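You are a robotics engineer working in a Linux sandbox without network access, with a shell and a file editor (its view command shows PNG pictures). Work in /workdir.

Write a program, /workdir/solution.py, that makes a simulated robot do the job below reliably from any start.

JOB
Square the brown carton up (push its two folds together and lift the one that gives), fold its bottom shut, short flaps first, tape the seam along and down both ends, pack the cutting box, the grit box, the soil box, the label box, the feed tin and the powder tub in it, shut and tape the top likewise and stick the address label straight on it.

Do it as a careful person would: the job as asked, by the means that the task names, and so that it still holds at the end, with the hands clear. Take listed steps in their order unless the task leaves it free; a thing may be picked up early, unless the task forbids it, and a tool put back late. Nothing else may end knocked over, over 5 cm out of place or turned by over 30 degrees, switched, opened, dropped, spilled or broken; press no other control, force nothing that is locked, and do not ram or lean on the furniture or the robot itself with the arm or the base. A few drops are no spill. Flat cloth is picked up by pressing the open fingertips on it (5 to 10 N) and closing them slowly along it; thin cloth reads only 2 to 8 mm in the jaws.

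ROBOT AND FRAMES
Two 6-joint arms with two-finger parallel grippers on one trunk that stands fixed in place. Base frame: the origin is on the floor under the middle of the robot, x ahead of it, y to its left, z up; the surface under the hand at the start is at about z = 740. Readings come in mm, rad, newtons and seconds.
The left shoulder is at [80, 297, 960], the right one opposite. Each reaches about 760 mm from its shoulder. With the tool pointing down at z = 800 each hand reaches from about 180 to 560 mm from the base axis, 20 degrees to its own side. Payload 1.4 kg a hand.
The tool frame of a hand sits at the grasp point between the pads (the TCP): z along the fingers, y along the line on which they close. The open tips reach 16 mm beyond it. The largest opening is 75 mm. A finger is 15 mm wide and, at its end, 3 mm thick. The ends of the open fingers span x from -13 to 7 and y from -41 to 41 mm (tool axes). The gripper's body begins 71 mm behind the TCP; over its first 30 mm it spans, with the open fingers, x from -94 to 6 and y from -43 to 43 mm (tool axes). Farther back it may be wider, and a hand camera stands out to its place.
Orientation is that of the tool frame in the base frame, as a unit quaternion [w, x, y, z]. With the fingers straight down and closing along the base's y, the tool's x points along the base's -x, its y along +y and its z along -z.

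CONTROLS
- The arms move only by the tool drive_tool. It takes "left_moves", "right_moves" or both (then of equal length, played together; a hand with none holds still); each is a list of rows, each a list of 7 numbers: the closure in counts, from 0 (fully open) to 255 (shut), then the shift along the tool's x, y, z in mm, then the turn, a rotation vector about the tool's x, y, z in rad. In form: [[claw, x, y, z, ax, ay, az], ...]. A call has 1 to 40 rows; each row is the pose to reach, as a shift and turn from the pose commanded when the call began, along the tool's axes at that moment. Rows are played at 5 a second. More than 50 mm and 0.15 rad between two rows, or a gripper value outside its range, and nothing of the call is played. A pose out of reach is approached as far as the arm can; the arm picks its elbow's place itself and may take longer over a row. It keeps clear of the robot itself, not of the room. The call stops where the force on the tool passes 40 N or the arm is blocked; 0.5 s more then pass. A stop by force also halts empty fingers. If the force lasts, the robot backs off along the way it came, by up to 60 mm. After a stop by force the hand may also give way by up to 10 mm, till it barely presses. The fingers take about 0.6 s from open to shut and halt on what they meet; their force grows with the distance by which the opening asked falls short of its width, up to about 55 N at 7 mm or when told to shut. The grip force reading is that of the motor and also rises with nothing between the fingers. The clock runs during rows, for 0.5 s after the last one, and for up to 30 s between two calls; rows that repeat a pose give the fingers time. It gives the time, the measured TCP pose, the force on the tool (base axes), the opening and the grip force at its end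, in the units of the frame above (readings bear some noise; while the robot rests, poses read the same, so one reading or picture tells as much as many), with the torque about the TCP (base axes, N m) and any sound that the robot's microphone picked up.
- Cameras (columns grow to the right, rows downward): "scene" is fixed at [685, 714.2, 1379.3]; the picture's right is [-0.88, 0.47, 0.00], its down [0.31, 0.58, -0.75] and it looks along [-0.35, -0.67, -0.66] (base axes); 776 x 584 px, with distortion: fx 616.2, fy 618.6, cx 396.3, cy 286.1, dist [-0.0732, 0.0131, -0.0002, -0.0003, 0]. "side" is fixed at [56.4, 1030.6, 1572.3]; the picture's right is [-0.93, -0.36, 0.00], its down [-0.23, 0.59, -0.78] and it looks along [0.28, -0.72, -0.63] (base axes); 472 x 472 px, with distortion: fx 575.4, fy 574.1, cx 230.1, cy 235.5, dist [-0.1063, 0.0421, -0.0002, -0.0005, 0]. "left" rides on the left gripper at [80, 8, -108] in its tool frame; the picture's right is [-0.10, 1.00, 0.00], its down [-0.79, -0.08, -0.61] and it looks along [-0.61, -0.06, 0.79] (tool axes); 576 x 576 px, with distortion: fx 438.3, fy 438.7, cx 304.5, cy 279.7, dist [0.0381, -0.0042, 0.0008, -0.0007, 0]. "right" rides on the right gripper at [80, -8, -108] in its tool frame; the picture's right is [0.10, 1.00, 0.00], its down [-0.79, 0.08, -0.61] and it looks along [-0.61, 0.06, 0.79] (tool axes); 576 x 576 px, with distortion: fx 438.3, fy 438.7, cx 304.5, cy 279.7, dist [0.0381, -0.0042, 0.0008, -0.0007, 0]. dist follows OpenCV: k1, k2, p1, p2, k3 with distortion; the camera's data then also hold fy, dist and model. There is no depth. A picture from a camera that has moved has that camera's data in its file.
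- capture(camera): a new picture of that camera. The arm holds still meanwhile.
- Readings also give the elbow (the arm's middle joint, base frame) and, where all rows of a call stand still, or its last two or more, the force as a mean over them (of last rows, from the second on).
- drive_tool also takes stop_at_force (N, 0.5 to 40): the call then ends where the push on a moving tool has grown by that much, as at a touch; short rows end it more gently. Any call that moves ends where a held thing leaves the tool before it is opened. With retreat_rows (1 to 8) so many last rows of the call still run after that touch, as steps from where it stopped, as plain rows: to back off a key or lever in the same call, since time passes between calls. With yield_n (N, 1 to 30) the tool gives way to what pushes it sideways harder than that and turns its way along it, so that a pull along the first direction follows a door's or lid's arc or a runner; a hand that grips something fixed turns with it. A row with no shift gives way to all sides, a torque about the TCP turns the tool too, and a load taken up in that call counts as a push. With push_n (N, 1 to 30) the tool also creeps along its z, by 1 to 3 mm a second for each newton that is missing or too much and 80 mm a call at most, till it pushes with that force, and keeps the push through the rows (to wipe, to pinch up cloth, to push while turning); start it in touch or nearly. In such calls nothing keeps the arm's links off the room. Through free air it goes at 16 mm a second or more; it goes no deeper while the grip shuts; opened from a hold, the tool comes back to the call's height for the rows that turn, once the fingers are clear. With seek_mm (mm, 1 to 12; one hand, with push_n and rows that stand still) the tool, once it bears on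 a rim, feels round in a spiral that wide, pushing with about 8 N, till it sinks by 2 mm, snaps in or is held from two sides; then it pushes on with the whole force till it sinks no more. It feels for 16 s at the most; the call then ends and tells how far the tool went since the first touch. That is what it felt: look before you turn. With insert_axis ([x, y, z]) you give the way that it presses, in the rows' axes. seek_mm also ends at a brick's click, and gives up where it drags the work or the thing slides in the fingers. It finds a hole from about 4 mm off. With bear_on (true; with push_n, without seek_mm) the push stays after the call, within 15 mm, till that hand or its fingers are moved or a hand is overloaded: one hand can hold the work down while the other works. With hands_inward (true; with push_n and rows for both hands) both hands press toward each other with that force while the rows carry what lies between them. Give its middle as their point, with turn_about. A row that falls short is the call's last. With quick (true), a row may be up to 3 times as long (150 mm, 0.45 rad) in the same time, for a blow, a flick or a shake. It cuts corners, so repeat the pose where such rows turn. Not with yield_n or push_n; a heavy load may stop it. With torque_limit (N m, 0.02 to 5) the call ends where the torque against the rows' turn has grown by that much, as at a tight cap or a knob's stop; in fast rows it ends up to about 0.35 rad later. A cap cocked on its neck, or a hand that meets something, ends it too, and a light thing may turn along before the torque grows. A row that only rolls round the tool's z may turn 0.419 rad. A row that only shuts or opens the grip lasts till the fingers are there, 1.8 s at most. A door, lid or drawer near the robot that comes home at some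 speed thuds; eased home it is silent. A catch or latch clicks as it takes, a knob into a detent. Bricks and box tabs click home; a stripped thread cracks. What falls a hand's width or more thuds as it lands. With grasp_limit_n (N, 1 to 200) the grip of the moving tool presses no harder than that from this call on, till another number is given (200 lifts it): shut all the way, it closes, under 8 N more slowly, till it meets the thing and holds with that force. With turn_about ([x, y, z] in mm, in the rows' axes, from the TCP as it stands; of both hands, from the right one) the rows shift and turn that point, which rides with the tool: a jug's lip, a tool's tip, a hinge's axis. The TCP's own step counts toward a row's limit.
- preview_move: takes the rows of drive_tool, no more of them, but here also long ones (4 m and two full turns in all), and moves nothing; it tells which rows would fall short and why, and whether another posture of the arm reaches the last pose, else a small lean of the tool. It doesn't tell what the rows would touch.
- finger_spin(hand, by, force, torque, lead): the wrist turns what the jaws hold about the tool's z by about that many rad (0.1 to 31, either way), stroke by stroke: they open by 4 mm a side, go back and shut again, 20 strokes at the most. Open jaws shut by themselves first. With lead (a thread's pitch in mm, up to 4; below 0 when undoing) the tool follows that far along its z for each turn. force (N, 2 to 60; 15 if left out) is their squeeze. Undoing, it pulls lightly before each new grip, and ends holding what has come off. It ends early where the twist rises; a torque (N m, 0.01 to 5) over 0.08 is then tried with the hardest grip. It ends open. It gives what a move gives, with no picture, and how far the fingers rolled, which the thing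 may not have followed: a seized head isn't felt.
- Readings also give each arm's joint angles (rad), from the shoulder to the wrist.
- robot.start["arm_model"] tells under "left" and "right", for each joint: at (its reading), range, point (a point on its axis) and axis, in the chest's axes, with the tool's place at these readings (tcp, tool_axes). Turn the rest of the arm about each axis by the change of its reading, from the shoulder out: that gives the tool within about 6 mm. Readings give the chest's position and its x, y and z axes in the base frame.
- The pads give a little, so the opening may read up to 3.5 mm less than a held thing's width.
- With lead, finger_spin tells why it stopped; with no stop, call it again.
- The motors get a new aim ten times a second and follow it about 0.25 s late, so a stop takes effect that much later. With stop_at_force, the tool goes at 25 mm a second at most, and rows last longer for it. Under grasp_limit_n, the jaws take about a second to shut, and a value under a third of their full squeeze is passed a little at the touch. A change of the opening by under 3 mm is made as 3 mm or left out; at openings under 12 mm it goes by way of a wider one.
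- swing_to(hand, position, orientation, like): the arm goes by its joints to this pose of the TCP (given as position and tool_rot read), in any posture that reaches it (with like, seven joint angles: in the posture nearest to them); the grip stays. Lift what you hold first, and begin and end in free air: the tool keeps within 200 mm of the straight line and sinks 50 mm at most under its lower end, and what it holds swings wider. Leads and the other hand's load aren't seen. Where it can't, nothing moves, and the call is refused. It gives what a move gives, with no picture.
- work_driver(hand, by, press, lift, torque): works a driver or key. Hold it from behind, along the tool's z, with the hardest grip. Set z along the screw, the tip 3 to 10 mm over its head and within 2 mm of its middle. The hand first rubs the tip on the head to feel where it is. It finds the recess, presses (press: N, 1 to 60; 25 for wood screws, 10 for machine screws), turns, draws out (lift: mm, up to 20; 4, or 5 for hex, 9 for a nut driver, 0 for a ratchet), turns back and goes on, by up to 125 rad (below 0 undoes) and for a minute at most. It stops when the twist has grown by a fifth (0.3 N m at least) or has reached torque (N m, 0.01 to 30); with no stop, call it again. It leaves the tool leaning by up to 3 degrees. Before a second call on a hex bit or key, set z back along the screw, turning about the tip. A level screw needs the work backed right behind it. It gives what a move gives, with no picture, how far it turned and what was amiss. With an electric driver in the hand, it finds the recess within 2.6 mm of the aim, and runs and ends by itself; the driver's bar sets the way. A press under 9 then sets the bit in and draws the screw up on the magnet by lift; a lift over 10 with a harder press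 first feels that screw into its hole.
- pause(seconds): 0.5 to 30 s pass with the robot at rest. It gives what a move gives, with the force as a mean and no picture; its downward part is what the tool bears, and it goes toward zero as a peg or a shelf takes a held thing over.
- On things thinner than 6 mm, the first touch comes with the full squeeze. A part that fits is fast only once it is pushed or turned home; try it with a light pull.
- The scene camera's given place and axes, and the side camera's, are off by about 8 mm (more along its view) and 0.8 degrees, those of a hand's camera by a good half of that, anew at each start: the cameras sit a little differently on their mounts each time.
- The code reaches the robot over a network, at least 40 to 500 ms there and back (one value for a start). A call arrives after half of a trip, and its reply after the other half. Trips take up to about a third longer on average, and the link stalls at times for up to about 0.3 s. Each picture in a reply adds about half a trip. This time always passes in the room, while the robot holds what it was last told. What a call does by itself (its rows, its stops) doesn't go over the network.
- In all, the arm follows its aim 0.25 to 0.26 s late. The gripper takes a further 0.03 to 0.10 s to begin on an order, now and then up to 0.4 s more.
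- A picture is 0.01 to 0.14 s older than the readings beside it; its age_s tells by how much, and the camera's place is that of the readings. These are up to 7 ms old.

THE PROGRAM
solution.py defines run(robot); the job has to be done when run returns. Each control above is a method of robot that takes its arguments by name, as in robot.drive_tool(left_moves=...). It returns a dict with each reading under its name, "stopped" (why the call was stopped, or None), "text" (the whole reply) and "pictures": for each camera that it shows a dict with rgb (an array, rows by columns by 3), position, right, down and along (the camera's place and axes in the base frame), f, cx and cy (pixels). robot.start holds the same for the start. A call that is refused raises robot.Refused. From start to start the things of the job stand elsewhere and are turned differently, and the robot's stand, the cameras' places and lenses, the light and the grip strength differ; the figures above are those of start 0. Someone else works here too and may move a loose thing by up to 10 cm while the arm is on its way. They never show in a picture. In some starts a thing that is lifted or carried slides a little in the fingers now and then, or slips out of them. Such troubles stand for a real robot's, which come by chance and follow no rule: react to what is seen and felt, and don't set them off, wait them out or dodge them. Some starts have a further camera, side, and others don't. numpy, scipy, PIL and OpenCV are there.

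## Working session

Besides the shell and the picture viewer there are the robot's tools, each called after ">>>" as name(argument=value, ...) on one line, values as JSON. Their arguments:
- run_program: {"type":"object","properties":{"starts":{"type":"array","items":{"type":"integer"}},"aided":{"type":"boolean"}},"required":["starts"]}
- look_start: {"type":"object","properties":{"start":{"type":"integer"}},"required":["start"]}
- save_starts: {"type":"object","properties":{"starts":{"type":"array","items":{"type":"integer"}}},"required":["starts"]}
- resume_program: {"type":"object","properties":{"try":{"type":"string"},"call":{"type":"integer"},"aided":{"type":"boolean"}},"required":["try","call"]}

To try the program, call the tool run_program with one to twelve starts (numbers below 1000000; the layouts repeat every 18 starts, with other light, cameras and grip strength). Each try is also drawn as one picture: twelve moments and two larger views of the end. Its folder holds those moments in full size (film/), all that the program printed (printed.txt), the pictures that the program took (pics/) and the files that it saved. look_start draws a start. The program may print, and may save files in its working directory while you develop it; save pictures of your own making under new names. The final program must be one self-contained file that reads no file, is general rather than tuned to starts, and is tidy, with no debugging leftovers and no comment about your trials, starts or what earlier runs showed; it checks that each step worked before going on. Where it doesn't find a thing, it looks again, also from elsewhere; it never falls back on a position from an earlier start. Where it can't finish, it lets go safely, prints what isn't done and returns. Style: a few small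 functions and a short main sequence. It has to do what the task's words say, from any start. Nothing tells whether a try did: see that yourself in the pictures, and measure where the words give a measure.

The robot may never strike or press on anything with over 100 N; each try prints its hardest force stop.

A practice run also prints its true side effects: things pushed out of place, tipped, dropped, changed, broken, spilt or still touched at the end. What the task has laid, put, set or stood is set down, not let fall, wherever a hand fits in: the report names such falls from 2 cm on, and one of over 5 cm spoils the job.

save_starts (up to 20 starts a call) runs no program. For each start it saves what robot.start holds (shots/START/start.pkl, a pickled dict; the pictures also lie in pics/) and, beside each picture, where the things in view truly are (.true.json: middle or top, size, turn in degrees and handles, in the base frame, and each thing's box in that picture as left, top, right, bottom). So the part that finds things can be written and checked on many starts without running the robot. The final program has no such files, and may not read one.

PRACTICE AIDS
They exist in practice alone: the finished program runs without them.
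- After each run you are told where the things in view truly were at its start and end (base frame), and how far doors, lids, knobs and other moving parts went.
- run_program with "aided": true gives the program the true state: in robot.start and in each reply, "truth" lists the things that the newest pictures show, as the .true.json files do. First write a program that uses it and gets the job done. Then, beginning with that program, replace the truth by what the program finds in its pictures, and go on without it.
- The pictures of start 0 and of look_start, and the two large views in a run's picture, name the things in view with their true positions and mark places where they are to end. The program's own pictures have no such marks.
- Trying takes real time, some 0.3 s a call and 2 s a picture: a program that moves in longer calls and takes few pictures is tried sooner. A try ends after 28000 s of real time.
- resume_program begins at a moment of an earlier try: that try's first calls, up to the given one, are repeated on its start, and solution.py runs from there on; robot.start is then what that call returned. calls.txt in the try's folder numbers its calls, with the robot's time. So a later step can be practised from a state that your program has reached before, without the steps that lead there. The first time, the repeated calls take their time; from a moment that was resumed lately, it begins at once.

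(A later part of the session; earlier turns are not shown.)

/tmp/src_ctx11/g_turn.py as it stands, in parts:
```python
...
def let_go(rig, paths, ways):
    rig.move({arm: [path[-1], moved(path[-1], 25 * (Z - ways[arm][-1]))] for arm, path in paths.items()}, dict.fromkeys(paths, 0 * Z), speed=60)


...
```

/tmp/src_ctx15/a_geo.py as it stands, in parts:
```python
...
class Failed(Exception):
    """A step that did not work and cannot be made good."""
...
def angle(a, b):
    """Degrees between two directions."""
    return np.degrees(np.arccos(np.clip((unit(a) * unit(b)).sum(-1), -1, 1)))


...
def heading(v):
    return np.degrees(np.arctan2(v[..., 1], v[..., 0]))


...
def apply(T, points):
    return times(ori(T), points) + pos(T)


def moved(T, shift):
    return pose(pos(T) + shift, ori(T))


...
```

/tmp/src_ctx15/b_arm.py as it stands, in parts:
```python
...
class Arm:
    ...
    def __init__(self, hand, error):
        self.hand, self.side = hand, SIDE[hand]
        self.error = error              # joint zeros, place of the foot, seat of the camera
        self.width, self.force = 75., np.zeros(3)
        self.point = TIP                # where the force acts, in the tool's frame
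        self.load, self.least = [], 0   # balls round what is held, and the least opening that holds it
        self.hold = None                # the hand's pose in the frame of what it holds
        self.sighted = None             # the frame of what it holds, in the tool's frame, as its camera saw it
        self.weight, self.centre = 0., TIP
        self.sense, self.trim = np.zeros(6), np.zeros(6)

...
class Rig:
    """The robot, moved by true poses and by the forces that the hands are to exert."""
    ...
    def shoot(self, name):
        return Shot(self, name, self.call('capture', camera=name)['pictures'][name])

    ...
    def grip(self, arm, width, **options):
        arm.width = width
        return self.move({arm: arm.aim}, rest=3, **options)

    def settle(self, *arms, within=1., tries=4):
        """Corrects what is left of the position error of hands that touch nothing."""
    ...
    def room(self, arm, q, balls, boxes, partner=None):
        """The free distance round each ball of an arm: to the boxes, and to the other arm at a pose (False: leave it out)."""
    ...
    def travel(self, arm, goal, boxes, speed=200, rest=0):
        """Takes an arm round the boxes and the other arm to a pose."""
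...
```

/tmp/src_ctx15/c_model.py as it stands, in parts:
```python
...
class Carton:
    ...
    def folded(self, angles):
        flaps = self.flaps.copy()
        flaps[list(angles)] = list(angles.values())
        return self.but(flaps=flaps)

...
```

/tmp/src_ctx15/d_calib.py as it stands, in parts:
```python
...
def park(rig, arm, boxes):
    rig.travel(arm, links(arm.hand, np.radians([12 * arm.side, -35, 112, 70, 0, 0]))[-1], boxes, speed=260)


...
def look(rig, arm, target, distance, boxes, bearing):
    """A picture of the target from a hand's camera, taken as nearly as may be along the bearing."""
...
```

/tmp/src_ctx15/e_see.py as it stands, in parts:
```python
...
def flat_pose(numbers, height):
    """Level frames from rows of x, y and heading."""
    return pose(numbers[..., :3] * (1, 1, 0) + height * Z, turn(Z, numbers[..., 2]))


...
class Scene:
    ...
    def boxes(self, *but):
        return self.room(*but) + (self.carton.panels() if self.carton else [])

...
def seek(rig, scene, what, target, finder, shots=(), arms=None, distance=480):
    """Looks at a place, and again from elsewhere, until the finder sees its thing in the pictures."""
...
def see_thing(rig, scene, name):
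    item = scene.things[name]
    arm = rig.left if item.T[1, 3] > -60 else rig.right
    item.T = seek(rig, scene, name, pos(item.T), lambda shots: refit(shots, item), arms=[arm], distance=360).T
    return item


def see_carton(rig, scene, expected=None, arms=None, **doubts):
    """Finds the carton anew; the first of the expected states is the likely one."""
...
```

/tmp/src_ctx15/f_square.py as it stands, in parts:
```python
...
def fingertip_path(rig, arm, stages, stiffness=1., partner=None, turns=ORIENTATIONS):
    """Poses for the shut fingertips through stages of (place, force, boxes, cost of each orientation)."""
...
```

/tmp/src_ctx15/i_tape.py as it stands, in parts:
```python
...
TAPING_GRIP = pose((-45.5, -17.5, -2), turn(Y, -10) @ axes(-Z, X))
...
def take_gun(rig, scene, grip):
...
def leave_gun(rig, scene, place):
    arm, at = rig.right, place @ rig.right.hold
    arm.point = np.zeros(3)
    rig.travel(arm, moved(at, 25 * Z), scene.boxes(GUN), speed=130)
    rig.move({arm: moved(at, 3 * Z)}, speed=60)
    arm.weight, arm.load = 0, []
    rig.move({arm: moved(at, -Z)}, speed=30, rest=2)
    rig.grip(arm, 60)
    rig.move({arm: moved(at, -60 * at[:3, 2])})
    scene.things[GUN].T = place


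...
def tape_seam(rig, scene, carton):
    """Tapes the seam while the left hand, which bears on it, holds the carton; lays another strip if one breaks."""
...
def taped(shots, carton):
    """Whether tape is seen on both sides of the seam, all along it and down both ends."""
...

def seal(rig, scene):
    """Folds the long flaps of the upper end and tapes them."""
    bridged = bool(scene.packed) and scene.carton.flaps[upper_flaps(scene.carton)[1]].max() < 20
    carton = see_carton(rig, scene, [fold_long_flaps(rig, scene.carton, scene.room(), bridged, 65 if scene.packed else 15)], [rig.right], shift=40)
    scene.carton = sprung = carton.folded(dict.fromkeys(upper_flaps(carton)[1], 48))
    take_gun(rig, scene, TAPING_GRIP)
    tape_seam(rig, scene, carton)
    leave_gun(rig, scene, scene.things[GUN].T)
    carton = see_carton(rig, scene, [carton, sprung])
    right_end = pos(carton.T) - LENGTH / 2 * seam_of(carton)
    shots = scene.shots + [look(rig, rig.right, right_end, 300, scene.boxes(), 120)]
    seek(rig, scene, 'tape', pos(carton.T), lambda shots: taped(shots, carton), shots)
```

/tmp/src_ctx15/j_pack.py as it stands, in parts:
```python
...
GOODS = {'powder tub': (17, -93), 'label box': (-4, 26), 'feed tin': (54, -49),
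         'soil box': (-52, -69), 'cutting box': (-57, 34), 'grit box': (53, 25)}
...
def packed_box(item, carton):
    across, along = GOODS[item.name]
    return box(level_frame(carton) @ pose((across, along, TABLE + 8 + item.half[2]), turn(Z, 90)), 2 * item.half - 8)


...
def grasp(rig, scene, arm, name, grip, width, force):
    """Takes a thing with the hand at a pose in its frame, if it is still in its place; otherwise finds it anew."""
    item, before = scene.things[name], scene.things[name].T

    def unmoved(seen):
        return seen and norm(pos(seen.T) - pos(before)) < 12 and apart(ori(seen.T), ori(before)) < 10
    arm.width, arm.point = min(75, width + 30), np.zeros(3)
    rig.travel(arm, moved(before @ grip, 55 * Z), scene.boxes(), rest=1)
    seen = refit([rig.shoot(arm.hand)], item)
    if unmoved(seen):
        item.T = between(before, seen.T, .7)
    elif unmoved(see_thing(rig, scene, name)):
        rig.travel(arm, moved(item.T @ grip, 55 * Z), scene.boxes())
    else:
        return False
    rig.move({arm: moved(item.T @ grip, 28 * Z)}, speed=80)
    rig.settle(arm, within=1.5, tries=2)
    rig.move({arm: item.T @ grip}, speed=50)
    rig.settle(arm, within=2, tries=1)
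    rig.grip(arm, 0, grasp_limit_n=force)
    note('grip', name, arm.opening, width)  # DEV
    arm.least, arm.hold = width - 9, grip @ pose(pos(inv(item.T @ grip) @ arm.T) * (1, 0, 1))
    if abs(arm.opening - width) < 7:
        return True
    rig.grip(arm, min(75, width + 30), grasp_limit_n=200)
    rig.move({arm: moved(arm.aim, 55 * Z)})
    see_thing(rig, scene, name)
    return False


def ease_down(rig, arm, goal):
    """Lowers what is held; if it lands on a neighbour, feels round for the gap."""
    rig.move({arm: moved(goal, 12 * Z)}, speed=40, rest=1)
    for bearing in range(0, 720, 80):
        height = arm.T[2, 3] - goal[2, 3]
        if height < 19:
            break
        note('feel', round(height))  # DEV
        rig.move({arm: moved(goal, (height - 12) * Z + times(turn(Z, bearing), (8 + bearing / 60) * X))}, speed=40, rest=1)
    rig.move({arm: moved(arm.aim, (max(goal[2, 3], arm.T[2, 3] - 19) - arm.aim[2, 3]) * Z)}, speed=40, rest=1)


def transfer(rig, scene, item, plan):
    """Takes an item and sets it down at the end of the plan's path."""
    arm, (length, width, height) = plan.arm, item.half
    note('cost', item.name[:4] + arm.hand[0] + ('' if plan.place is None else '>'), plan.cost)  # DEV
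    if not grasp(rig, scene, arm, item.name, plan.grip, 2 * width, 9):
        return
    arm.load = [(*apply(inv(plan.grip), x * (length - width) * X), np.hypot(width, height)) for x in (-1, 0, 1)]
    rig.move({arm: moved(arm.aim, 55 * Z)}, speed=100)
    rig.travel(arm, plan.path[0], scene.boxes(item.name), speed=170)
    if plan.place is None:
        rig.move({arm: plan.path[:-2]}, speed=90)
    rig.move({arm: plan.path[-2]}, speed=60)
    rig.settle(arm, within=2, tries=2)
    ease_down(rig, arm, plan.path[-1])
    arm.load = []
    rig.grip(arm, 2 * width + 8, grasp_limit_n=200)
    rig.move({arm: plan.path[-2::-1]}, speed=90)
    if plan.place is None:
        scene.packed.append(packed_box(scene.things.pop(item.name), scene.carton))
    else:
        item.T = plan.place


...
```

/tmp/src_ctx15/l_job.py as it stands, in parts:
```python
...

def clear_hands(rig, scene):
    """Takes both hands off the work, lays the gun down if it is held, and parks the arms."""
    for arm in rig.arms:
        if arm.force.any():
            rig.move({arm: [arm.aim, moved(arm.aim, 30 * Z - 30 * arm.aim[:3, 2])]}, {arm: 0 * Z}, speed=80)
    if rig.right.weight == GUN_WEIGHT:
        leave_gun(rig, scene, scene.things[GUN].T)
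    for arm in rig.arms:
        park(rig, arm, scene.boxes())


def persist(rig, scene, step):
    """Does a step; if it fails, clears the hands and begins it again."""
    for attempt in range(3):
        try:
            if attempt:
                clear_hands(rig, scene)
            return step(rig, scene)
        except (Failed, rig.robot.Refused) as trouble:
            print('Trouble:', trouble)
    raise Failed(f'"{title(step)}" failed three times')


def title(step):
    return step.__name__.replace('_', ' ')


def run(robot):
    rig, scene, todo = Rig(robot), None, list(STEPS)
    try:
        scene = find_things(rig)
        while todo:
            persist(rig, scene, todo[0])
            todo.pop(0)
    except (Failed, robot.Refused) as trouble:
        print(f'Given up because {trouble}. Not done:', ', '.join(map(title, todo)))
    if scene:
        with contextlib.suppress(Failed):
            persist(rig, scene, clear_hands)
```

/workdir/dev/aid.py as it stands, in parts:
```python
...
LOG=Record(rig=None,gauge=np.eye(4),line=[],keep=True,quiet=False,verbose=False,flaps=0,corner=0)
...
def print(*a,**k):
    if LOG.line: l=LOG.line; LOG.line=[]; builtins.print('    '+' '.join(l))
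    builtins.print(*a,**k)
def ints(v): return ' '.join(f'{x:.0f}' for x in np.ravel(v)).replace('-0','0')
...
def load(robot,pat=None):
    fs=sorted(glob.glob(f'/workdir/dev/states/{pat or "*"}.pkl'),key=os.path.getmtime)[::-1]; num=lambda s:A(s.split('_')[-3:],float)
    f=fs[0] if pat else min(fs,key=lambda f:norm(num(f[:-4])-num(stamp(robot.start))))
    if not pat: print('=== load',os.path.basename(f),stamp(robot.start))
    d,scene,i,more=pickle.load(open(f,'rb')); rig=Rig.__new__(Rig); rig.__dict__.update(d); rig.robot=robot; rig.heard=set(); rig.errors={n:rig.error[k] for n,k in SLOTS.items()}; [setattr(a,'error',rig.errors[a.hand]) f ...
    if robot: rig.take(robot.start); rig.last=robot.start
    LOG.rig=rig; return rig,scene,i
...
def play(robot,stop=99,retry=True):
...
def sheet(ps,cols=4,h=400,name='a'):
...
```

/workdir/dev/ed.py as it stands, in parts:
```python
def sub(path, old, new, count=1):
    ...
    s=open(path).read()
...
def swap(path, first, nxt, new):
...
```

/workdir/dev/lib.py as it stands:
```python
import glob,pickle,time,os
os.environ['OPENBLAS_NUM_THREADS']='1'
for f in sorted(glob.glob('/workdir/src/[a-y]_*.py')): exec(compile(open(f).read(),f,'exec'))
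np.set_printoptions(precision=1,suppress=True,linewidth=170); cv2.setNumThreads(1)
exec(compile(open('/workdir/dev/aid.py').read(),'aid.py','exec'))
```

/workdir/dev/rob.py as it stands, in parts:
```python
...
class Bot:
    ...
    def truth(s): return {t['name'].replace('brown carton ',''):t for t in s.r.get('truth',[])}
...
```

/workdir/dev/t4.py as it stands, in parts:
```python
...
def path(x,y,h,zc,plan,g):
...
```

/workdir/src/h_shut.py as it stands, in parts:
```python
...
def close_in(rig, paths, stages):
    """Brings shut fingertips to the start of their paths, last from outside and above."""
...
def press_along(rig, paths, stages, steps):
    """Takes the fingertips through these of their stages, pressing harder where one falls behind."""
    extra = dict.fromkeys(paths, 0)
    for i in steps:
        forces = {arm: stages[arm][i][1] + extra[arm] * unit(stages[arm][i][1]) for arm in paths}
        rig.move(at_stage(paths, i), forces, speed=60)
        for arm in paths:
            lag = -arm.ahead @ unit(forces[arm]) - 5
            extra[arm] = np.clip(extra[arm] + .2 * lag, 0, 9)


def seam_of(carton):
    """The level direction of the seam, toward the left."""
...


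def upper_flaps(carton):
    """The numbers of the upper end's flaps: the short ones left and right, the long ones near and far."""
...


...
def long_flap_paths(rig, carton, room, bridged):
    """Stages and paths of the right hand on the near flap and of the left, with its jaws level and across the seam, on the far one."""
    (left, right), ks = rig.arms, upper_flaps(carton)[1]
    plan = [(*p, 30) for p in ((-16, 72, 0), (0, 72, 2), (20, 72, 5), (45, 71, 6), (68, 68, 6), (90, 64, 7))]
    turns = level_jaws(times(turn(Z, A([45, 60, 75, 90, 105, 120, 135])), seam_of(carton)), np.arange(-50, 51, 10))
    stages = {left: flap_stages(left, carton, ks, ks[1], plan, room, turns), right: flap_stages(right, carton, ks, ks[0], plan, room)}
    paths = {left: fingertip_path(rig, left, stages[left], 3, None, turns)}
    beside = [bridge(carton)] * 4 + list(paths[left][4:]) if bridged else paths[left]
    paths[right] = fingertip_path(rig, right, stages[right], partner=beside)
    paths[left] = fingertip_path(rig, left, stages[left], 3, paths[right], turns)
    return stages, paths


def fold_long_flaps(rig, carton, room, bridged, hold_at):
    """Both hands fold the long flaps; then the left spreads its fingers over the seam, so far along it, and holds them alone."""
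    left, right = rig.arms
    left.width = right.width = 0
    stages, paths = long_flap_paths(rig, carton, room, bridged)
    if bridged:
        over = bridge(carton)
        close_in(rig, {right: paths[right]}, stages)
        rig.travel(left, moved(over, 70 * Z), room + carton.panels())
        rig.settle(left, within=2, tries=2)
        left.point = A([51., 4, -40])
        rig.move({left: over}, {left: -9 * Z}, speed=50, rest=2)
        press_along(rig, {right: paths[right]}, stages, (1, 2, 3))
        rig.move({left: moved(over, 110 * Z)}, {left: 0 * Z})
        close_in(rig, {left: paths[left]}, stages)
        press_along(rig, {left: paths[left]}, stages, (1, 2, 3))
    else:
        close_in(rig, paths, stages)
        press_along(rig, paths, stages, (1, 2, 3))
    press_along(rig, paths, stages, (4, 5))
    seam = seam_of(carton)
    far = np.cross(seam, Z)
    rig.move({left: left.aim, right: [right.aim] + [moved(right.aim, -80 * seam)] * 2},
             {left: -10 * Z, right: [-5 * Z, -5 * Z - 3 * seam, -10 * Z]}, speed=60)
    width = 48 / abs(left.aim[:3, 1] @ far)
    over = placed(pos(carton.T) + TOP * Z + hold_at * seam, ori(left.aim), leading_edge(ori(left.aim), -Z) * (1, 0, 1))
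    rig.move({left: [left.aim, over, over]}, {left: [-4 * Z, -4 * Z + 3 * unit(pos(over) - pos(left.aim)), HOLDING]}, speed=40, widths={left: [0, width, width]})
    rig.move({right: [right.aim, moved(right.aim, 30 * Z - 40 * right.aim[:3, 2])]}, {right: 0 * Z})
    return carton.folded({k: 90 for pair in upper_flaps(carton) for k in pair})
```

```bash
cd /workdir; cat > /tmp/e.py <<'EOF'
import sys; sys.path.insert(0,'/workdir/dev')
from ed import *
sub('h_shut.py','A([51., 4, -40])','A([58., 4, -49])')
sub('h_shut.py','''    paths[left] = fingertip_path(rig, left, stages[left], 3, paths[right], turns)
''','''    paths[left] = fingertip_path(rig, left, stages[left], 3, paths[right][[4, 4, 4, 4, 4, 5]] if bridged else paths[right], turns)
''')
sub('h_shut.py','''        close_in(rig, {left: paths[left]}, stages)
        press_along(rig, {left: paths[left]}, stages, (1, 2, 3))
    else:
        close_in(rig, paths, stages)
        press_along(rig, paths, stages, (1, 2, 3))
    press_along(rig, paths, stages, (4, 5))
''','''        press_along(rig, {right: paths[right]}, stages, (4,))
        close_in(rig, {left: paths[left]}, stages)
        press_along(rig, {left: paths[left]}, stages, (1, 2, 3, 4))
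    else:
        close_in(rig, paths, stages)
        press_along(rig, paths, stages, (1, 2, 3, 4))
    press_along(rig, paths, stages, (5,))
''')
sub('h_shut.py','''            extra[arm] = np.clip(extra[arm] + .2 * lag, 0, 9)
''','''            extra[arm] = np.clip(extra[arm] + .2 * lag, 0, 9)
            if lag > 40:
                raise Failed('a flap does not give')
''')
sub('i_tape.py','''    bridged = bool(scene.packed) and scene.carton.flaps[upper_flaps(scene.carton)[1]].max() < 20
    carton = see_carton(rig, scene, [fold_long_flaps(rig, scene.carton, scene.room(), bridged, 65 if scene.packed else 15)], [rig.right], shift=40)
    scene.carton = sprung = carton.folded(dict.fromkeys(upper_flaps(carton)[1], 48))
''','''    longs = upper_flaps(scene.carton)[1]
    bridged = bool(scene.packed) and scene.carton.flaps[longs].max() < 20
    shut = fold_long_flaps(rig, scene.carton, scene.room(), bridged, 65 if scene.packed else 15)
    carton = see_carton(rig, scene, [shut] + [shut.folded({k: 10}) for k in longs], [rig.right], shift=40)
    if carton.flaps[longs].min() < 80:
        raise Failed('a long flap is not down')
    scene.carton = sprung = carton.folded(dict.fromkeys(longs, 48))
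''')
EOF
python3 /tmp/e.py; cat > dev/exp.py <<'EOF'
from lib import *
def run(robot):
    rig,scene=play(robot,retry=False)
    sheet([rig.shoot(c) for c in rig.fixed],2,470)
EOF
rm -f dev/log* pics/a.png; cat src/k_label.py
```

```text
# ---------------------------------------------------------------- the address label
# Its frame lies in its middle: x from the end that juts out of the feeder along its length, z up.

BITE = (13 - LABEL[0] / 2) * X
PICKING = A([(-35, 0, 0), (0, 0, 0), (0, 0, 8), (-12, 0, 30), (-40, 0, 60), (-70, 0, 90)], float)
LAYING = A([(10, 60, 14), (9, 38, 14), (2, 22, 22), (-3, 14, 26)], float)       # run, rise and the hand's pitch


def label_grip(pitch, slant):
    """The hand's pose in the label's frame, with one finger over and one under its free end."""
    return placed(BITE, turn(Z, slant) @ turn(Y, pitch) @ axes(X, Y), TIP)


def picking_path(rig, scene):
    """The hand's poses that pinch the label and draw it off the feeder, and their slant to it."""
    ways = A(list(itertools.product(range(20, 41, 3), range(-24, 25, 6))), float)
    label = scene.things[FEEDER].T @ LABEL_AT
    paths, body = label @ pose(PICKING)[:, None] @ label_grip(*ways.T), box(label @ pose((30, 0, -40)), (110, 120, 75))
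    costs = reach_costs(rig, rig.right, paths, scene.room(FEEDER) + [body], 30).max(0) + norm((ways - (25, 0)) / (8, 10)) ** 2
    note('cost', 'pick', costs.min(), ways[costs.argmin()])  # DEV
    return paths[:, costs.argmin()], ways[costs.argmin(), 1]


def label_place(frame):
    """Where the label belongs on a carton that stands at a level frame: along the middle of the far long flap."""
    return frame @ pose((FLAP / 2, 0, TABLE + HEIGHT + CARD), turn(Z, 90.))


def laying_path(place, slant):
    """The hand's poses that let the label's drooping end touch first and then lower the rest."""
    return place[..., None, :, :] @ pose(LAYING[:, :1] * X + LAYING[:, 1:2] * Z) @ label_grip(LAYING[:, 2], slant)


def labelling_spot(rig, scene):
    """A place for the carton that is clear of the hand at the feeder and handy for laying the label."""
    path, slant = picking_path(rig, scene)
    spots = A(list(itertools.product(range(340, 461, 15), range(-30, 121, 15), range(92, 114, 7))), float)
    frames, balls = flat_pose(spots - (0, 0, 90), 0), rig.right.balls(30)
    hand = apply(inv(frames)[:, None, None], ball_centres('right', joints('right', path)[0], balls))
    free = (clearance(hand, [box(pose(TABLE * Z), (180, 250, 210))], table=False) - balls[:, 4]).min((1, 2))
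    cost = reach_costs(rig, rig.right, laying_path(label_place(frames), slant), scene.room(), 0).max(1) + (np.maximum(0, 25 - free) / 6) ** 2
    cost += crowding(frames, rim(A([90, 160])), scene.room(), 25) + (np.maximum(0, 95 - scene.on_table(pos(frames))) / 8) ** 2
    cost += norm((spots - (390, 20, 100)) / (50, 60, 15)) ** 2
    note('cost', 'lay', cost.min(), spots[cost.argmin()])  # DEV
    return frames[cost.argmin()]


def take_label(rig, scene):
    arm = rig.right
    see_thing(rig, scene, FEEDER)
    path, slant = picking_path(rig, scene)
    arm.width, arm.point = 30, TIP
    rig.travel(arm, path[0], scene.boxes())
    rig.settle(arm)
    rig.move({arm: path[1]}, speed=40)
    rig.settle(arm, tries=2)
    rig.move({arm: path[2]}, widths={arm: 0}, rest=4)
    rig.move({arm: path[3:]}, speed=50)
    arm.load, arm.least = [(0, 0, 60, 40), (0, 0, 95, 40)], -9
    return slant


def label_in_hand(rig, scene, slant):
    """How the label lies in the fingers, against how it should."""
    due = rig.right.T @ inv(label_grip(0., slant))

    def finder(shots):
        numbers, quality = fit(shots, lambda n: [outline('white', due @ placed(BITE, turn(Y, n[:, 3]), BITE) @ flat_pose(n, 0), LABEL, 5)],
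                               (0, 0, 0, 11), (12, 20, 14, 14), (1, 1, 1, 1), (7, 4, 2.5, 1.6), (6, 12, 8, 8))
        note('label', numbers, quality, shots)  # DEV
        return Record(T=flat_pose(numbers, 0)) if quality > .2 else None
    return seek(rig, scene, 'address label', pos(due), finder, arms=[rig.left], distance=330).T


def dab(rig, arm, R, points, stay=False):
    """Presses the fingertips on each of the points."""
    path = placed(np.repeat(points, 3, 0) + np.tile([8, 0, 8], len(points))[:, None] * Z, R, TIP)
    forces = np.tile([0, -7, 0], len(points))[:, None] * Z
    rig.move({arm: path[:len(path) - stay]}, {arm: forces[:len(path) - stay]}, speed=60)


def stick_label(rig, scene, slant):
    """Lays the label down; the left hand presses it on while the right lets go."""
    left, right = rig.arms
    place, boxes = label_place(level_frame(scene.carton)), scene.boxes()
    rig.travel(right, laying_path(place, slant)[0], boxes, speed=120)
    rig.settle(right)
    path = laying_path(place @ inv(label_in_hand(rig, scene, slant)), slant)
    right.load = []
    for T in path:
        rig.move({right: T}, speed=30)
        rig.settle(right, tries=2)
    spots = apply(place, np.linspace(47, -47, 7)[:, None] * X)
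    turns = level_jaws(place[:3, 1], np.arange(-40, 41, 10))
    left.width, left.point = 38, TIP
    costs = sum(rig.strain(left, placed(p, turns, TIP), boxes, -7 * Z) for p in spots[[0, 3]]) + (angle(turns[:, :, 2], -Z) / 20) ** 2
    R = turns[costs.argmin()]
    rig.travel(left, placed(spots[0] + 25 * Z, R, TIP), boxes)
    dab(rig, left, R, spots[:4], stay=True)
    rig.move({right: path[-1]}, widths={right: 8}, rest=3)
    rig.move({right: moved(path[-1], A([-25 * place[:3, 0], 35 * Z - 60 * place[:3, 0]]))}, speed=30)
    park(rig, right, boxes)
    dab(rig, left, R, spots[3:])
    rig.move({left: moved(left.aim, 50 * Z)})


def label_carton(rig, scene):
    bring(rig, scene, 15)
    stick_label(rig, scene, take_label(rig, scene))
    place = label_place(level_frame(see_carton(rig, scene, shift=40)))

    def finder(shots):
        numbers, quality = fit(shots, lambda n: [outline('white', place @ flat_pose(n, 0), LABEL, 5)], (0, 0, 0), (60, 60, 45), (1, 1, 1))
        note('label', numbers, quality, shots)  # DEV
        return Record(shift=norm(numbers[:2]), turn=abs(numbers[2])) if quality > .2 else None
    off = seek(rig, scene, 'label on the carton', pos(place), finder, arms=[rig.left], distance=330)
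    if off.shift > 20 or off.turn > 8:
        raise Failed(f'the label sits {off.shift:.0f} mm and {off.turn:.0f} degrees off')


def put_gun_back(rig, scene):
    """Moves the carton over to where it is to be labelled and the gun to its own place."""
    handy, scene.things[GUN].T = scene.things[GUN].T, scene.home
    scene.spot = labelling_spot(rig, scene)
    scene.things[GUN].T = handy
    bring(rig, scene, 15)
    shift_gun(rig, scene, scene.home)
```

>>> resume_program(try="129_start6", call=496, aided=true)

```text
start 6: the program ran to its end; ended at 1201 s after 171 calls; force stops 0; side effects: none; picture: runs/137_start6/film.png
truly, at the start (base frame, mm): brown carton middle [325.0, 15.0, 742.0], turned -90.0 degrees; cutting box middle [208.0, 409.0, 760.0], turned 83.0 degrees; brown carton inside top [280.0, 15.0, 828.0], turned -90.0 degrees; grit box middle [230.0, 225.0, 759.0], turned 0.0 degrees; soil box middle [389.0, 348.0, 760.0], turned 179.0 degrees; label box middle [424.0, 193.0, 752.0], turned 152.0 degrees; feed tin middle [524.0, 159.0, 759.0], turned 12.0 degrees; powder tub middle [535.0, 385.0, 760.0], turned 158.0 degrees; address label middle [550.0, -210.0, 815.0], turned -90.0 degrees; brown carton left bottom flap middle [235.0, 50.0, 749.0], turned to 0.0 degrees (shut 90.0, open 0.0); brown carton left wall middle [325.0, 50.0, 749.0], turned to 2.0 degrees (shut 90.0, open 0.0); brown carton front bottom flap middle [231.0, 15.0, 742.0], turned to 0.0 degrees (shut 90.0, open 0.0); brown carton left top flap middle [415.0, 50.0, 749.0], turned to 0.0 degrees (shut 90.0, open 0.0); brown carton front top flap middle [419.0, 15.0, 742.0], turned to 0.0 degrees (shut 90.0, open 0.0); brown carton back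 bottom flap middle [231.0, -155.0, 752.0], turned to 0.0 degrees (shut 90.0, open 0.0); brown carton back wall middle [325.0, -155.0, 752.0], turned to 178.0 degrees (shut 90.0, open 0.0)
truly, at the end (base frame, mm): brown carton middle [489.0, 52.0, 792.0], turned -80.0 degrees; address label middle [444.0, 45.0, 845.0], turned 10.0 degrees; green tape gun middle [355.0, -409.0, 769.0], turned 10.0 degrees; brown carton left top flap middle [388.0, 117.0, 839.0], turned to 89.9 degrees (shut 90.0, open 0.0); brown carton left wall middle [382.0, 160.0, 792.0], turned to 91.8 degrees (shut 90.0, open 0.0); brown carton back top flap middle [360.0, 35.0, 843.0], turned to 89.9 degrees (shut 90.0, open 0.0); brown carton right top flap middle [418.0, -37.0, 839.0], turned to 89.9 degrees (shut 90.0, open 0.0); brown carton back wall middle [317.0, 28.0, 792.0], turned to 88.2 degrees (shut 90.0, open 0.0); brown carton front top flap middle [447.0, 45.0, 843.0], turned to 90.2 degrees (shut 90.0, open 0.0); brown carton right wall middle [424.0, -80.0, 792.0], turned to 91.8 degrees (shut 90.0, open 0.0)
truly, parts that move: brown carton left bottom flap turns from 90 (shut) to 0 (open) degrees: 0 at the start, 0 to 89.7 on the way, 89.7 at the end; brown carton left wall turns from 90 (shut) to 0 (open) degrees: 2 at the start, 2 to 92.1 on the way, 91.8 at the end; brown carton front bottom flap turns from 90 (shut) to 0 (open) degrees: 0 at the start, 0 to 0 on the way, 0 at the end; brown carton left top flap turns from 90 (shut) to 0 (open) degrees: 0 at the start, 0 to 98.1 on the way, 89.9 at the end; brown carton front top flap turns from 90 (shut) to 0 (open) degrees: 0 at the start, 0 to 90.3 on the way, 90.2 at the end; brown carton back bottom flap turns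 from 90 (shut) to 0 (open) degrees: 0 at the start, 0 to 90 on the way, 90 at the end; brown carton back wall turns from 90 (shut) to 0 (open) degrees: 178 at the start, 87.9 to 178 on the way, 88.2 at the end; brown carton back top flap turns from 90 (shut) to 0 (open) degrees: 0.2 at the start, 0.2 to 90.3 on the way, 89.9 at the end
```

```bash
cd /workdir; cat dev/log*.txt | cut -c1-330
```

```text
=== load 06-665_8_496_913.20_253.9_259.2.pkl 913.20_253.6_259.1
8 seal @496
    tip:9 c522(411 -8 h141 k92 f90 90 90 88) [gun 3 -1 -5 0 62] [gun 0 0 0 -1 80] [wall 1] roll:39(136 -57 48) roll:2(-75 0 78) [wall 1 10 rip] <559 snap> c573 [tape 99 99 99 99 99 99 99 99]
9 put_gun_back @576
    pick:0(29 0) lay:0(385 45 99) tip:7
  c593 at 397 46 h99 k92 f[90 90 90 90 90 90 90 90] | guess -12 -1 3 r0 | seen 0 1 3 r0 k0 f[0 0 0 0] q75/4
    gun:0(0) [tape gu 610 e3 3 2 q24/3]
10 label_carton @611
    pick:0(29 0) [label 7 2 0 12 q54] c658 [label -3 0 0 q73]
DONE 
  end @665 sim 1201 real 212 cpu 12 mem 272
```

View /workdir/pics/a.png

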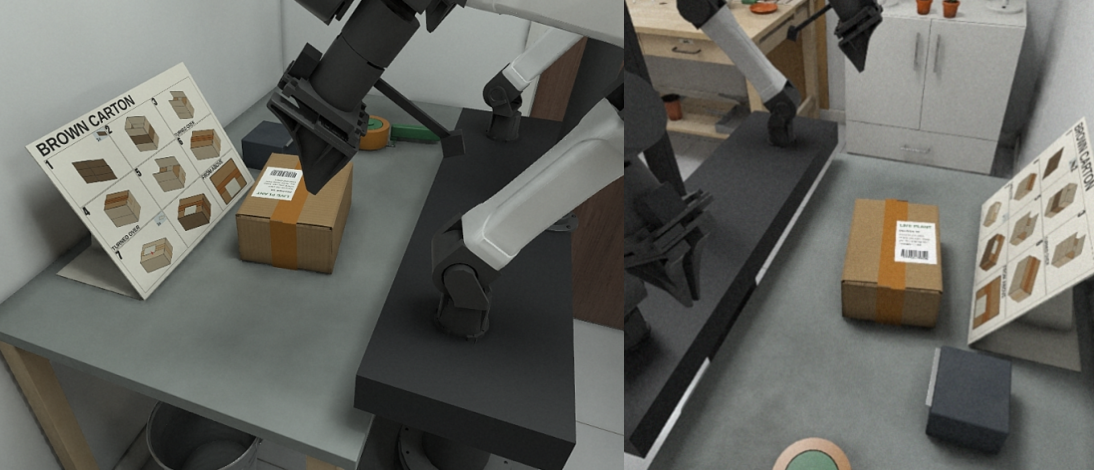

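```bash
cd /workdir; for r in 118_start4:403 129_start2:348 116_start3:236; do d=${r%:*}; n=${r#*:}; echo == $d; ls runs/$d | tr '\n' ' '; grep -E "^ *($((n-3))|$((n-2))|$((n-1))|$n|$((n+1)))\b" runs/$d/calls.txt | cut -c1-260; done; grep -l "left the tool" runs/*/calls.txt | wc -l; grep -h "left the tool" runs/1[0-3]*/calls.txt | cut -c1-200 | sort | uniq | head -20; sed -n 1,107p src/g_turn.py | grep -n "def \|Failed"; grep -n "def park" -A42 src/d_calib.py
```

```text
== 118_start4
calls.txt film film.png pics printed.txt solution.py 400 742.3 s drive_tool
401 743.3 s drive_tool
402 746.3 s drive_tool
403 749.2 s drive_tool
404 750.0 s swing_to
== 129_start2
calls.txt film film.png pics printed.txt solution.py 345 655.9 s drive_tool
346 657.2 s drive_tool
347 660.0 s drive_tool
348 661.7 s drive_tool
349 662.5 s swing_to
== 116_start3
calls.txt film film.png pics printed.txt solution.py 233 478.1 s drive_tool
234 479.7 s drive_tool
235 480.7 s swing_to
236 485.2 s drive_tool
237 486.0 s swing_to
0
4:def work_spot(scene, room):
13:def somersault(carton, place, degrees):
27:def level_frame(carton):
32:def end_paths(rig, frames, room):
44:def carry(rig, carton, place, room, plan, squeeze, degrees=0):
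72:def stand_up(rig, carton, place, room):
186:def park(rig, arm, boxes):
187-    rig.travel(arm, links(arm.hand, np.radians([12 * arm.side, -35, 112, 70, 0, 0]))[-1], boxes, speed=260)
188-
189-
190-def survey(rig):
191-    """Pictures of the table from all cameras, with the hands in many postures well above it."""
192-    unknown, shots = [box(pose((450, 0, 790)), (900, 1600, 140)), box(pose((780, 0, 900)), (400, 1600, 400))], []
193-    park(rig, rig.left, unknown)
194-    for arm in (rig.right, rig.left):
195-        for q in np.radians(SURVEY[arm.hand]):
196-            rig.travel(arm, links(arm.hand, q)[-1], unknown, speed=260, rest=1)
197-            shots.append(rig.shoot(arm.hand))
198-        park(rig, arm, unknown)
199-    return shots + [rig.shoot(name) for name in rig.fixed]
200-
201-
202-def look(rig, arm, target, distance, boxes, bearing):
203-    """A picture of the target from a hand's camera, taken as nearly as may be along the bearing."""
204-    ways = A(list(itertools.product(range(-120, 121, 15), range(35, 86, 10), range(0, 360, 15))), float)
205-    ways = ways[np.abs(ways[:, 0] - bearing) <= 75]
206-    R = turn(Z, ways[:, 0]) @ turn(Y, ways[:, 1]) @ axes(X, -Y) @ turn(Z, ways[:, 2])
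207-    poses = pose(target - distance * R[:, :, 2], R @ turn(X, -14.)) @ inv(arm.seat)
208-    cost = 3 * rig.strain(arm, poses, boxes, point=3 * BEYOND) + norm((ways[:, :2] - (bearing, 55)) / (25, 15)) ** 2
209-    rig.travel(arm, poses[(cost + apart(ori(poses), ori(arm.aim)) / 90).argmin()], boxes, speed=260, rest=1)
210-    return rig.shoot(arm.hand)
```

```bash
cd /workdir; cat >> dev/aid.py <<'EOF'
def held_trace():
    """after each move with a load: where the thing truly is in the hand"""
    _move=Rig.move; import lib; _grasp=lib.grasp
    def grasp(rig,scene,arm,name,*a): LOG.held=name; return _grasp(rig,scene,arm,name,*a)
    lib.grasp=grasp
    def move(s,paths,*a,**k):
        arms=[x for x in paths if x.load and LOG.held!=GUN]
        try: return _move(s,paths,*a,**k)
        finally:
            for arm in arms:
                s.shoot(arm.hand); t=s.truth.get(LOG.held); G=arm.T@inv(arm.hold)
                LOG.line.append(f"{{{s.n} z{G[2,3]-740:.0f} w{arm.opening:.0f} "+(f"{ints(apply(inv(G)@s.gauge,t['centre']))} t{t.get('tilt',0):.0f}/{angle(G[:3,2],Z):.0f}" if t and t['n']==s.n else '?')+'}')
    Rig.move=move
EOF
cat > dev/exp.py <<'EOF'
from lib import *
def run(robot):
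    held_trace(); rig,scene=play(robot,stop=7,retry=False)
    sheet([look(rig,rig.left,pos(scene.carton.T),330,scene.boxes(),0)]+[rig.shoot(c) for c in rig.fixed],3,420)
EOF
rm -f dev/log* pics/a.png
```

```text
(no output)
```

>>> resume_program(try="129_start2", call=269, aided=true)

```text
start 2: the program ran to its end; ended at 670 s after 102 calls; force stops 0; side effects: none; picture: runs/138_start2/film.png
truly, at the start (base frame, mm): brown carton middle [325.0, -85.0, 742.0], turned -90.0 degrees; cutting box middle [264.0, 311.0, 760.0], turned -105.0 degrees; brown carton inside top [280.0, -85.0, 828.0], turned -90.0 degrees; grit box middle [262.0, 190.0, 759.0], turned -96.0 degrees; soil box middle [526.0, 287.0, 760.0], turned 19.0 degrees; label box middle [384.0, 205.0, 752.0], turned 173.0 degrees; feed tin middle [393.0, 319.0, 759.0], turned 40.0 degrees; powder tub middle [513.0, 77.0, 760.0], turned 65.0 degrees; address label middle [550.0, -310.0, 815.0], turned -90.0 degrees; brown carton left bottom flap middle [235.0, -50.0, 749.0], turned to 0.0 degrees (shut 90.0, open 0.0); brown carton left wall middle [325.0, -50.0, 749.0], turned to 2.0 degrees (shut 90.0, open 0.0); brown carton front bottom flap middle [231.0, -85.0, 742.0], turned to 0.0 degrees (shut 90.0, open 0.0); brown carton left top flap middle [415.0, -50.0, 749.0], turned to 0.0 degrees (shut 90.0, open 0.0); brown carton front top flap middle [419.0, -85.0, 742.0], turned to 0.0 degrees (shut 90.0, open 0.0); brown carton back bottom flap middle [231.0, -255.0, 752.0], turned to 0.0 degrees (shut 90.0, open 0.0); brown carton back wall middle [325.0, -255.0, 752.0], turned to 178.0 degrees (shut 90.0, open 0.0)
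truly, at the end (base frame, mm): brown carton middle [455.0, 11.0, 792.0], turned -39.0 degrees; cutting box middle [264.0, 311.0, 760.0], turned -105.0 degrees; brown carton inside top [400.0, -56.0, 748.0], turned -39.0 degrees; grit box middle [262.0, 190.0, 759.0], turned -96.0 degrees; soil box middle [508.0, 282.0, 760.0], turned 21.0 degrees; label box middle [375.0, -45.0, 759.0], turned 141.0 degrees; feed tin middle [465.0, -48.0, 766.0], turned 4.0 degrees; powder tub middle [478.0, -102.0, 767.0], turned 126.0 degrees; address label middle [550.0, -310.0, 815.0], turned -90.0 degrees; brown carton left top flap middle [303.0, 22.0, 882.0], turned to 0.0 degrees (shut 90.0, open 0.0); brown carton back top flap middle [341.0, -120.0, 886.0], turned to 0.4 degrees (shut 90.0, open 0.0); brown carton front top flap middle [454.0, 11.0, 886.0], turned to 1.0 degrees (shut 90.0, open 0.0); brown carton left wall middle [303.0, 22.0, 792.0], turned to 92.0 degrees (shut 90.0, open 0.0); brown carton back wall middle [341.0, -120.0, 792.0], turned to 88.0 degrees (shut 90.0, open 0.0); brown carton right top flap middle [493.0, -131.0, 882.0], turned to 0.0 degrees (shut 90.0, open 0.0); brown carton left bottom flap middle [336.0, -6.0, 746.0], turned to 90.0 degrees (shut 90.0, open 0.0)
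truly, parts that move: brown carton left bottom flap turns from 90 (shut) to 0 (open) degrees: 0 at the start, 0 to 153 on the way, 90 at the end; brown carton left wall turns from 90 (shut) to 0 (open) degrees: 2 at the start, 2 to 99.8 on the way, 92 at the end; brown carton front bottom flap turns from 90 (shut) to 0 (open) degrees: 0 at the start, -4.1 to 90.4 on the way, 90.3 at the end; brown carton left top flap turns from 90 (shut) to 0 (open) degrees: 0 at the start, 0 to 0 on the way, 0 at the end; brown carton front top flap turns from 90 (shut) to 0 (open) degrees: 0 at the start, -0.6 to 1.3 on the way, 1 at the end; brown carton back bottom flap turns from 90 (shut) to 0 (open) degrees: 0 at the start, -1.5 to 90.4 on the way, 90.2 at the end; brown carton back wall turns from 90 (shut) to 0 (open) degrees: 178 at the start, 45 to 178 on the way, 88 at the end; brown carton back top flap turns from 90 (shut) to 0 (open) degrees: 0 at the start, 0 to 1.5 on the way, 0.4 at the end
```

```bash
cd /workdir; cat dev/log*.txt | cut -c1-2500
```

```text
=== load 02-4418_6_269_521.60_276.2_216.0.pkl 521.60_276.3_215.9
6 pack @269
    [powder  272 e2 4 0 q31/1] {279 z74 w42 -3 -3 0 t0/1} {281 z254 w42 -3 0 -1 t9/9} {283 z120 w42 -3 -1 -1 t9/9} {285 z79 w42 -4 -1 0 t9/9} {289 z46 w42 -4 -1 0 t9/9} {291 z34 w42 -4 -1 0 t9/9} c299(398 -56 h141 k92 f0 0 0 1) label:4 {309 z68 w33 -2 -1 -1 t0/0} {311 z233 w33 -2 -3 0 t25/25} {313 z107 w33 -2 -3 0 t5/5} {315 z71 w33 -2 0 -1 t0/1} {319 z37 w33 -2 -3 0 t0/0} {321 z25 w33 -2 -3 0 t0/0} c329 feedl:8 {337 z72 w50 -1 -2 -1 t1/1} {339 z252 w50 -2 -4 2 t28/28} {341 z118 w50 -2 -5 0 t17/18} {343 z79 w50 -1 -3 0 t17/18} {347 z47 w50 -1 -3 0 t17/18} {349 z34 w50 -1 -3 1 t17/18} c357 soill:8 [soil bo 360 e-4 -1 0 q43/1] <365 stopped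 in row 3 (left hand): the held thing left the tool> {367 z75 w33 -15 1 -55 t0/0}
FAILED 367 Slipped('something slipped out of the left hand')
  end @367 sim 664 real 102 cpu 7 mem 222
```

```bash
cd /workdir; cat > /tmp/e.py <<'EOF'
import sys; sys.path.insert(0,'/workdir/dev')
from ed import *
sub('b_arm.py','''        self.hold = None                # the hand's pose in the frame of what it holds
''','''        self.held = self.hold = None    # what it has taken, and the hand's pose in that thing's frame
''')
sub('j_pack.py','''    if abs(arm.opening - width) < 7:
        return True
''','''    if abs(arm.opening - width) < 7:
        arm.held = item
        return True
''')
sub('j_pack.py','''    rig.move({arm: moved(arm.aim, 55 * Z)}, speed=100)
    rig.travel(arm, plan.path[0], scene.boxes(item.name), speed=170)
    if plan.place is None:
        rig.move({arm: plan.path[:-2]}, speed=90)
    rig.move({arm: plan.path[-2]}, speed=60)
    rig.settle(arm, within=2, tries=2)
    ease_down(rig, arm, plan.path[-1])
    arm.load = []
    rig.grip(arm, 2 * width + 8, grasp_limit_n=200)
    rig.move({arm: plan.path[-2::-1]}, speed=90)
''','''    path = plan.path @ inv(plan.grip) @ arm.hold
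    rig.move({arm: moved(arm.aim, 55 * Z)}, speed=100)
    rig.travel(arm, path[0], scene.boxes(item.name), speed=170)
    if plan.place is None:
        rig.move({arm: path[:-2]}, speed=90)
    rig.move({arm: path[-2]}, speed=60)
    rig.settle(arm, within=2, tries=2)
    ease_down(rig, arm, path[-1])
    let_go(rig, arm, 2 * width + 8)
    rig.move({arm: path[-2::-1]}, speed=90)
''')
sub('j_pack.py','''def ease_down(''','''def let_go(rig, arm, width):
    arm.held, arm.load, arm.weight = None, [], 0
    rig.grip(arm, min(75, width), grasp_limit_n=200)


def find_dropped(rig, scene, arm):
    """Finds what has slipped out of a hand, in the carton or on the table."""
    item, T = arm.held, arm.T @ inv(arm.hold)
    item.T = flat_pose(A([*pos(T)[:2], heading(T[:3, 0])]), TABLE + item.half[2])
    let_go(rig, arm, 2 * item.half[1] + 8)
    over = (np.abs(apply(inv(scene.carton.T), pos(T))[:2]) < (LENGTH / 2, WIDTH / 2)).all()
    if over and item.name in GOODS and scene.carton.T[2, 2] < -.5:
        scene.packed.append(packed_box(scene.things.pop(item.name), scene.carton))
    else:
        see_thing(rig, scene, item.name)


def ease_down(''')
sub('i_tape.py','''    rig.grip(arm, 60)
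''','''    let_go(rig, arm, 60)
''')
swap('i_tape.py','def seal(',None,'''def tape_is_seen(rig, scene):
    """Whether the pictures just taken, and more from other sides, show the seam taped."""
    carton = scene.carton
    right_end = pos(carton.T) - LENGTH / 2 * seam_of(carton)
    shots = scene.shots + [look(rig, rig.right, right_end, 300, scene.boxes(), 120)]
    with contextlib.suppress(Failed):
        return seek(rig, scene, 'tape', pos(carton.T), lambda shots: taped(shots, carton), shots)


def seal(rig, scene):
    """Folds the long flaps of the upper end and tapes them."""
    longs = upper_flaps(scene.carton)[1]
    if scene.carton.flaps[longs].min() > 80 and tape_is_seen(rig, scene):
        return
    bridged = bool(scene.packed) and scene.carton.flaps[longs].max() < 25
    shut = fold_long_flaps(rig, scene.carton, scene.room(), bridged, 65 if scene.packed else 15)
    carton = see_carton(rig, scene, [shut] + [shut.folded({k: 10}) for k in longs], [rig.right], shift=40)
    if carton.flaps[longs].min() < 80:
        raise Failed('a long flap is not down')
    scene.carton = sprung = carton.folded(dict.fromkeys(longs, 48))
    take_gun(rig, scene, TAPING_GRIP)
    tape_seam(rig, scene, carton)
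    leave_gun(rig, scene, scene.things[GUN].T)
    if see_carton(rig, scene, [carton, sprung]).flaps[longs].min() < 80 or not tape_is_seen(rig, scene):
        raise Failed('the seam is not taped')
''')
swap('l_job.py','def clear_hands','def title','''def clear_hands(rig, scene):
    """Takes both hands off the work, lays the gun down if it is held, and parks the arms."""
    for arm in rig.arms:
        if arm.force.any():
            rig.move({arm: [arm.aim, moved(arm.aim, 30 * Z - 30 * arm.aim[:3, 2])]}, {arm: 0 * Z}, speed=80)
    for arm in rig.arms:
        if arm.held and arm.held.name == GUN and arm.opening > arm.least:
            leave_gun(rig, scene, arm.held.T)
        elif arm.held:
            find_dropped(rig, scene, arm)
    for arm in rig.arms:
        park(rig, arm, scene.boxes())


def states_of(carton):
    """The states in which a step that was broken off may have left the carton."""
    if abs(carton.T[2, 2]) < .5:
        return [carton] + [carton.but(corner=corner) for corner in (2., 30., 60., 90.) if not carton.flaps.max() > 45]
    shorts, longs = upper_flaps(carton)
    return [carton] + [carton.folded(dict(zip(shorts + longs, (88, 88, *pair)))) for pair in ((45, 0), (0, 45), (45, 45), (90, 90))]


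def persist(rig, scene, step):
    """Does a step; if it fails, clears the hands, looks at the carton and begins it again."""
    for attempt in range(4):
        try:
            if attempt:
                clear_hands(rig, scene)
                see_carton(rig, scene, states_of(scene.carton), corner=10, flaps=15)
            return step(rig, scene)
        except (Failed, rig.robot.Refused) as trouble:
            print('Trouble:', trouble)
    raise Failed(f'"{title(step)}" failed four times')


''')
sub('l_job.py','''        with contextlib.suppress(Failed):
            persist(rig, scene, clear_hands)''','''        with contextlib.suppress(Failed, robot.Refused):
            clear_hands(rig, scene)''')
sub('/workdir/dev/aid.py',"[setattr(a,'error',rig.errors[a.hand]) for a in rig.arms]","[(setattr(a,'error',rig.errors[a.hand]),a.__dict__.setdefault('held',None)) for a in rig.arms]")
EOF
python3 /tmp/e.py; sed -n '/^def square_up/,$p' src/f_square.py; cat > dev/exp.py <<'EOF'
from lib import *
import lib
def run(robot):
    _g=lib.grasp
    def grasp(rig,scene,arm,name,grip,*a):
        r=_g(rig,scene,arm,name,grip,*a); LOG.line.append(f"({name[:4]} at {ints(pos(grip))} z{ints(100*grip[:3,2])} hold {ints(pos(arm.hold))} w{arm.opening:.1f} f{rig.last.get(arm.hand+'_grasp_force')})"); return r
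    lib.grasp=grasp
    held_trace(); m=Rig.move
    def move(s,*a,**k):
        try: return m(s,*a,**k)
        finally:
            if getattr(LOG,'held','')[:4] in ('powd','labe','feed'): LOG.line=[l for l in LOG.line if l[0]!='{']
    Rig.move=move
    rig,scene=play(robot,stop=7)
    sheet([look(rig,rig.left,pos(scene.carton.T),330,scene.boxes(),0)]+[rig.shoot(c) for c in rig.fixed],3,420)
EOF
rm -f dev/log* pics/a.png
```

```text
def square_up(rig, scene):
    see_carton(rig, scene)
    for squeeze in (26, 28, 30, 30, 30, 30, 30):
        carton = scene.carton
        if carton.corner < 4:
            lay_ready(rig, scene)
        opened = carton if carton.corner > 79 else open_up(rig, scene.carton, scene.room(), squeeze)
        if opened:
            scene.carton = set_creases(rig, opened, scene.room(), np.clip((90 - carton.corner) / 3, .5, 4))
        if see_lying(rig, scene, scene.carton.but(corner=85.) if opened else scene.carton).corner > 86:
            return
    raise Failed('the carton does not stay square')
```

>>> resume_program(try="129_start2", call=269, aided=true)

```text
start 2: the program ran to its end; ended at 830 s after 210 calls; force stops 0; side effects: none; picture: runs/139_start2/film.png
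truly, at the start (base frame, mm): brown carton middle [325.0, -85.0, 742.0], turned -90.0 degrees; cutting box middle [264.0, 311.0, 760.0], turned -105.0 degrees; brown carton inside top [280.0, -85.0, 828.0], turned -90.0 degrees; grit box middle [262.0, 190.0, 759.0], turned -96.0 degrees; soil box middle [526.0, 287.0, 760.0], turned 19.0 degrees; label box middle [384.0, 205.0, 752.0], turned 173.0 degrees; feed tin middle [393.0, 319.0, 759.0], turned 40.0 degrees; powder tub middle [513.0, 77.0, 760.0], turned 65.0 degrees; address label middle [550.0, -310.0, 815.0], turned -90.0 degrees; brown carton left bottom flap middle [235.0, -50.0, 749.0], turned to 0.0 degrees (shut 90.0, open 0.0); brown carton left wall middle [325.0, -50.0, 749.0], turned to 2.0 degrees (shut 90.0, open 0.0); brown carton front bottom flap middle [231.0, -85.0, 742.0], turned to 0.0 degrees (shut 90.0, open 0.0); brown carton left top flap middle [415.0, -50.0, 749.0], turned to 0.0 degrees (shut 90.0, open 0.0); brown carton front top flap middle [419.0, -85.0, 742.0], turned to 0.0 degrees (shut 90.0, open 0.0); brown carton back bottom flap middle [231.0, -255.0, 752.0], turned to 0.0 degrees (shut 90.0, open 0.0); brown carton back wall middle [325.0, -255.0, 752.0], turned to 178.0 degrees (shut 90.0, open 0.0)
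truly, at the end (base frame, mm): brown carton middle [456.0, 8.0, 792.0], turned -38.0 degrees; cutting box middle [342.0, -84.0, 767.0], turned 148.0 degrees; brown carton inside top [403.0, -61.0, 748.0], turned -38.0 degrees; grit box middle [414.0, -10.0, 765.0], turned -36.0 degrees; soil box middle [426.0, -139.0, 767.0], turned -37.0 degrees; label box middle [377.0, -52.0, 758.0], turned 145.0 degrees; feed tin middle [469.0, -53.0, 766.0], turned 81.0 degrees; powder tub middle [482.0, -107.0, 767.0], turned 127.0 degrees; address label middle [550.0, -310.0, 815.0], turned -90.0 degrees; brown carton left top flap middle [303.0, 16.0, 882.0], turned to -1.5 degrees (shut 90.0, open 0.0); brown carton back top flap middle [345.0, -126.0, 886.0], turned to 0.4 degrees (shut 90.0, open 0.0); brown carton front top flap middle [455.0, 7.0, 886.0], turned to 1.0 degrees (shut 90.0, open 0.0); brown carton left wall middle [304.0, 15.0, 792.0], turned to 92.0 degrees (shut 90.0, open 0.0); brown carton back wall middle [345.0, -126.0, 792.0], turned to 88.0 degrees (shut 90.0, open 0.0); brown carton right top flap middle [497.0, -134.0, 882.0], turned to -1.0 degrees (shut 90.0, open 0.0); brown carton left bottom flap middle [337.0, -12.0, 746.0], turned to 89.9 degrees (shut 90.0, open 0.0)
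truly, parts that move: brown carton left bottom flap turns from 90 (shut) to 0 (open) degrees: 0 at the start, 0 to 90 on the way, 89.9 at the end; brown carton left wall turns from 90 (shut) to 0 (open) degrees: 2 at the start, 2 to 92 on the way, 92 at the end; brown carton front bottom flap turns from 90 (shut) to 0 (open) degrees: 0 at the start, 0 to 90.3 on the way, 90.2 at the end; brown carton left top flap turns from 90 (shut) to 0 (open) degrees: 0 at the start, -1.5 to 0 on the way, -1.5 at the end; brown carton front top flap turns from 90 (shut) to 0 (open) degrees: 0 at the start, 0 to 1 on the way, 1 at the end; brown carton back bottom flap turns from 90 (shut) to 0 (open) degrees: 0 at the start, 0 to 90.2 on the way, 90.1 at the end; brown carton back wall turns from 90 (shut) to 0 (open) degrees: 178 at the start, 88 to 178 on the way, 88 at the end; brown carton back top flap turns from 90 (shut) to 0 (open) degrees: 0.4 at the start, 0.4 to 0.4 on the way, 0.4 at the end
```

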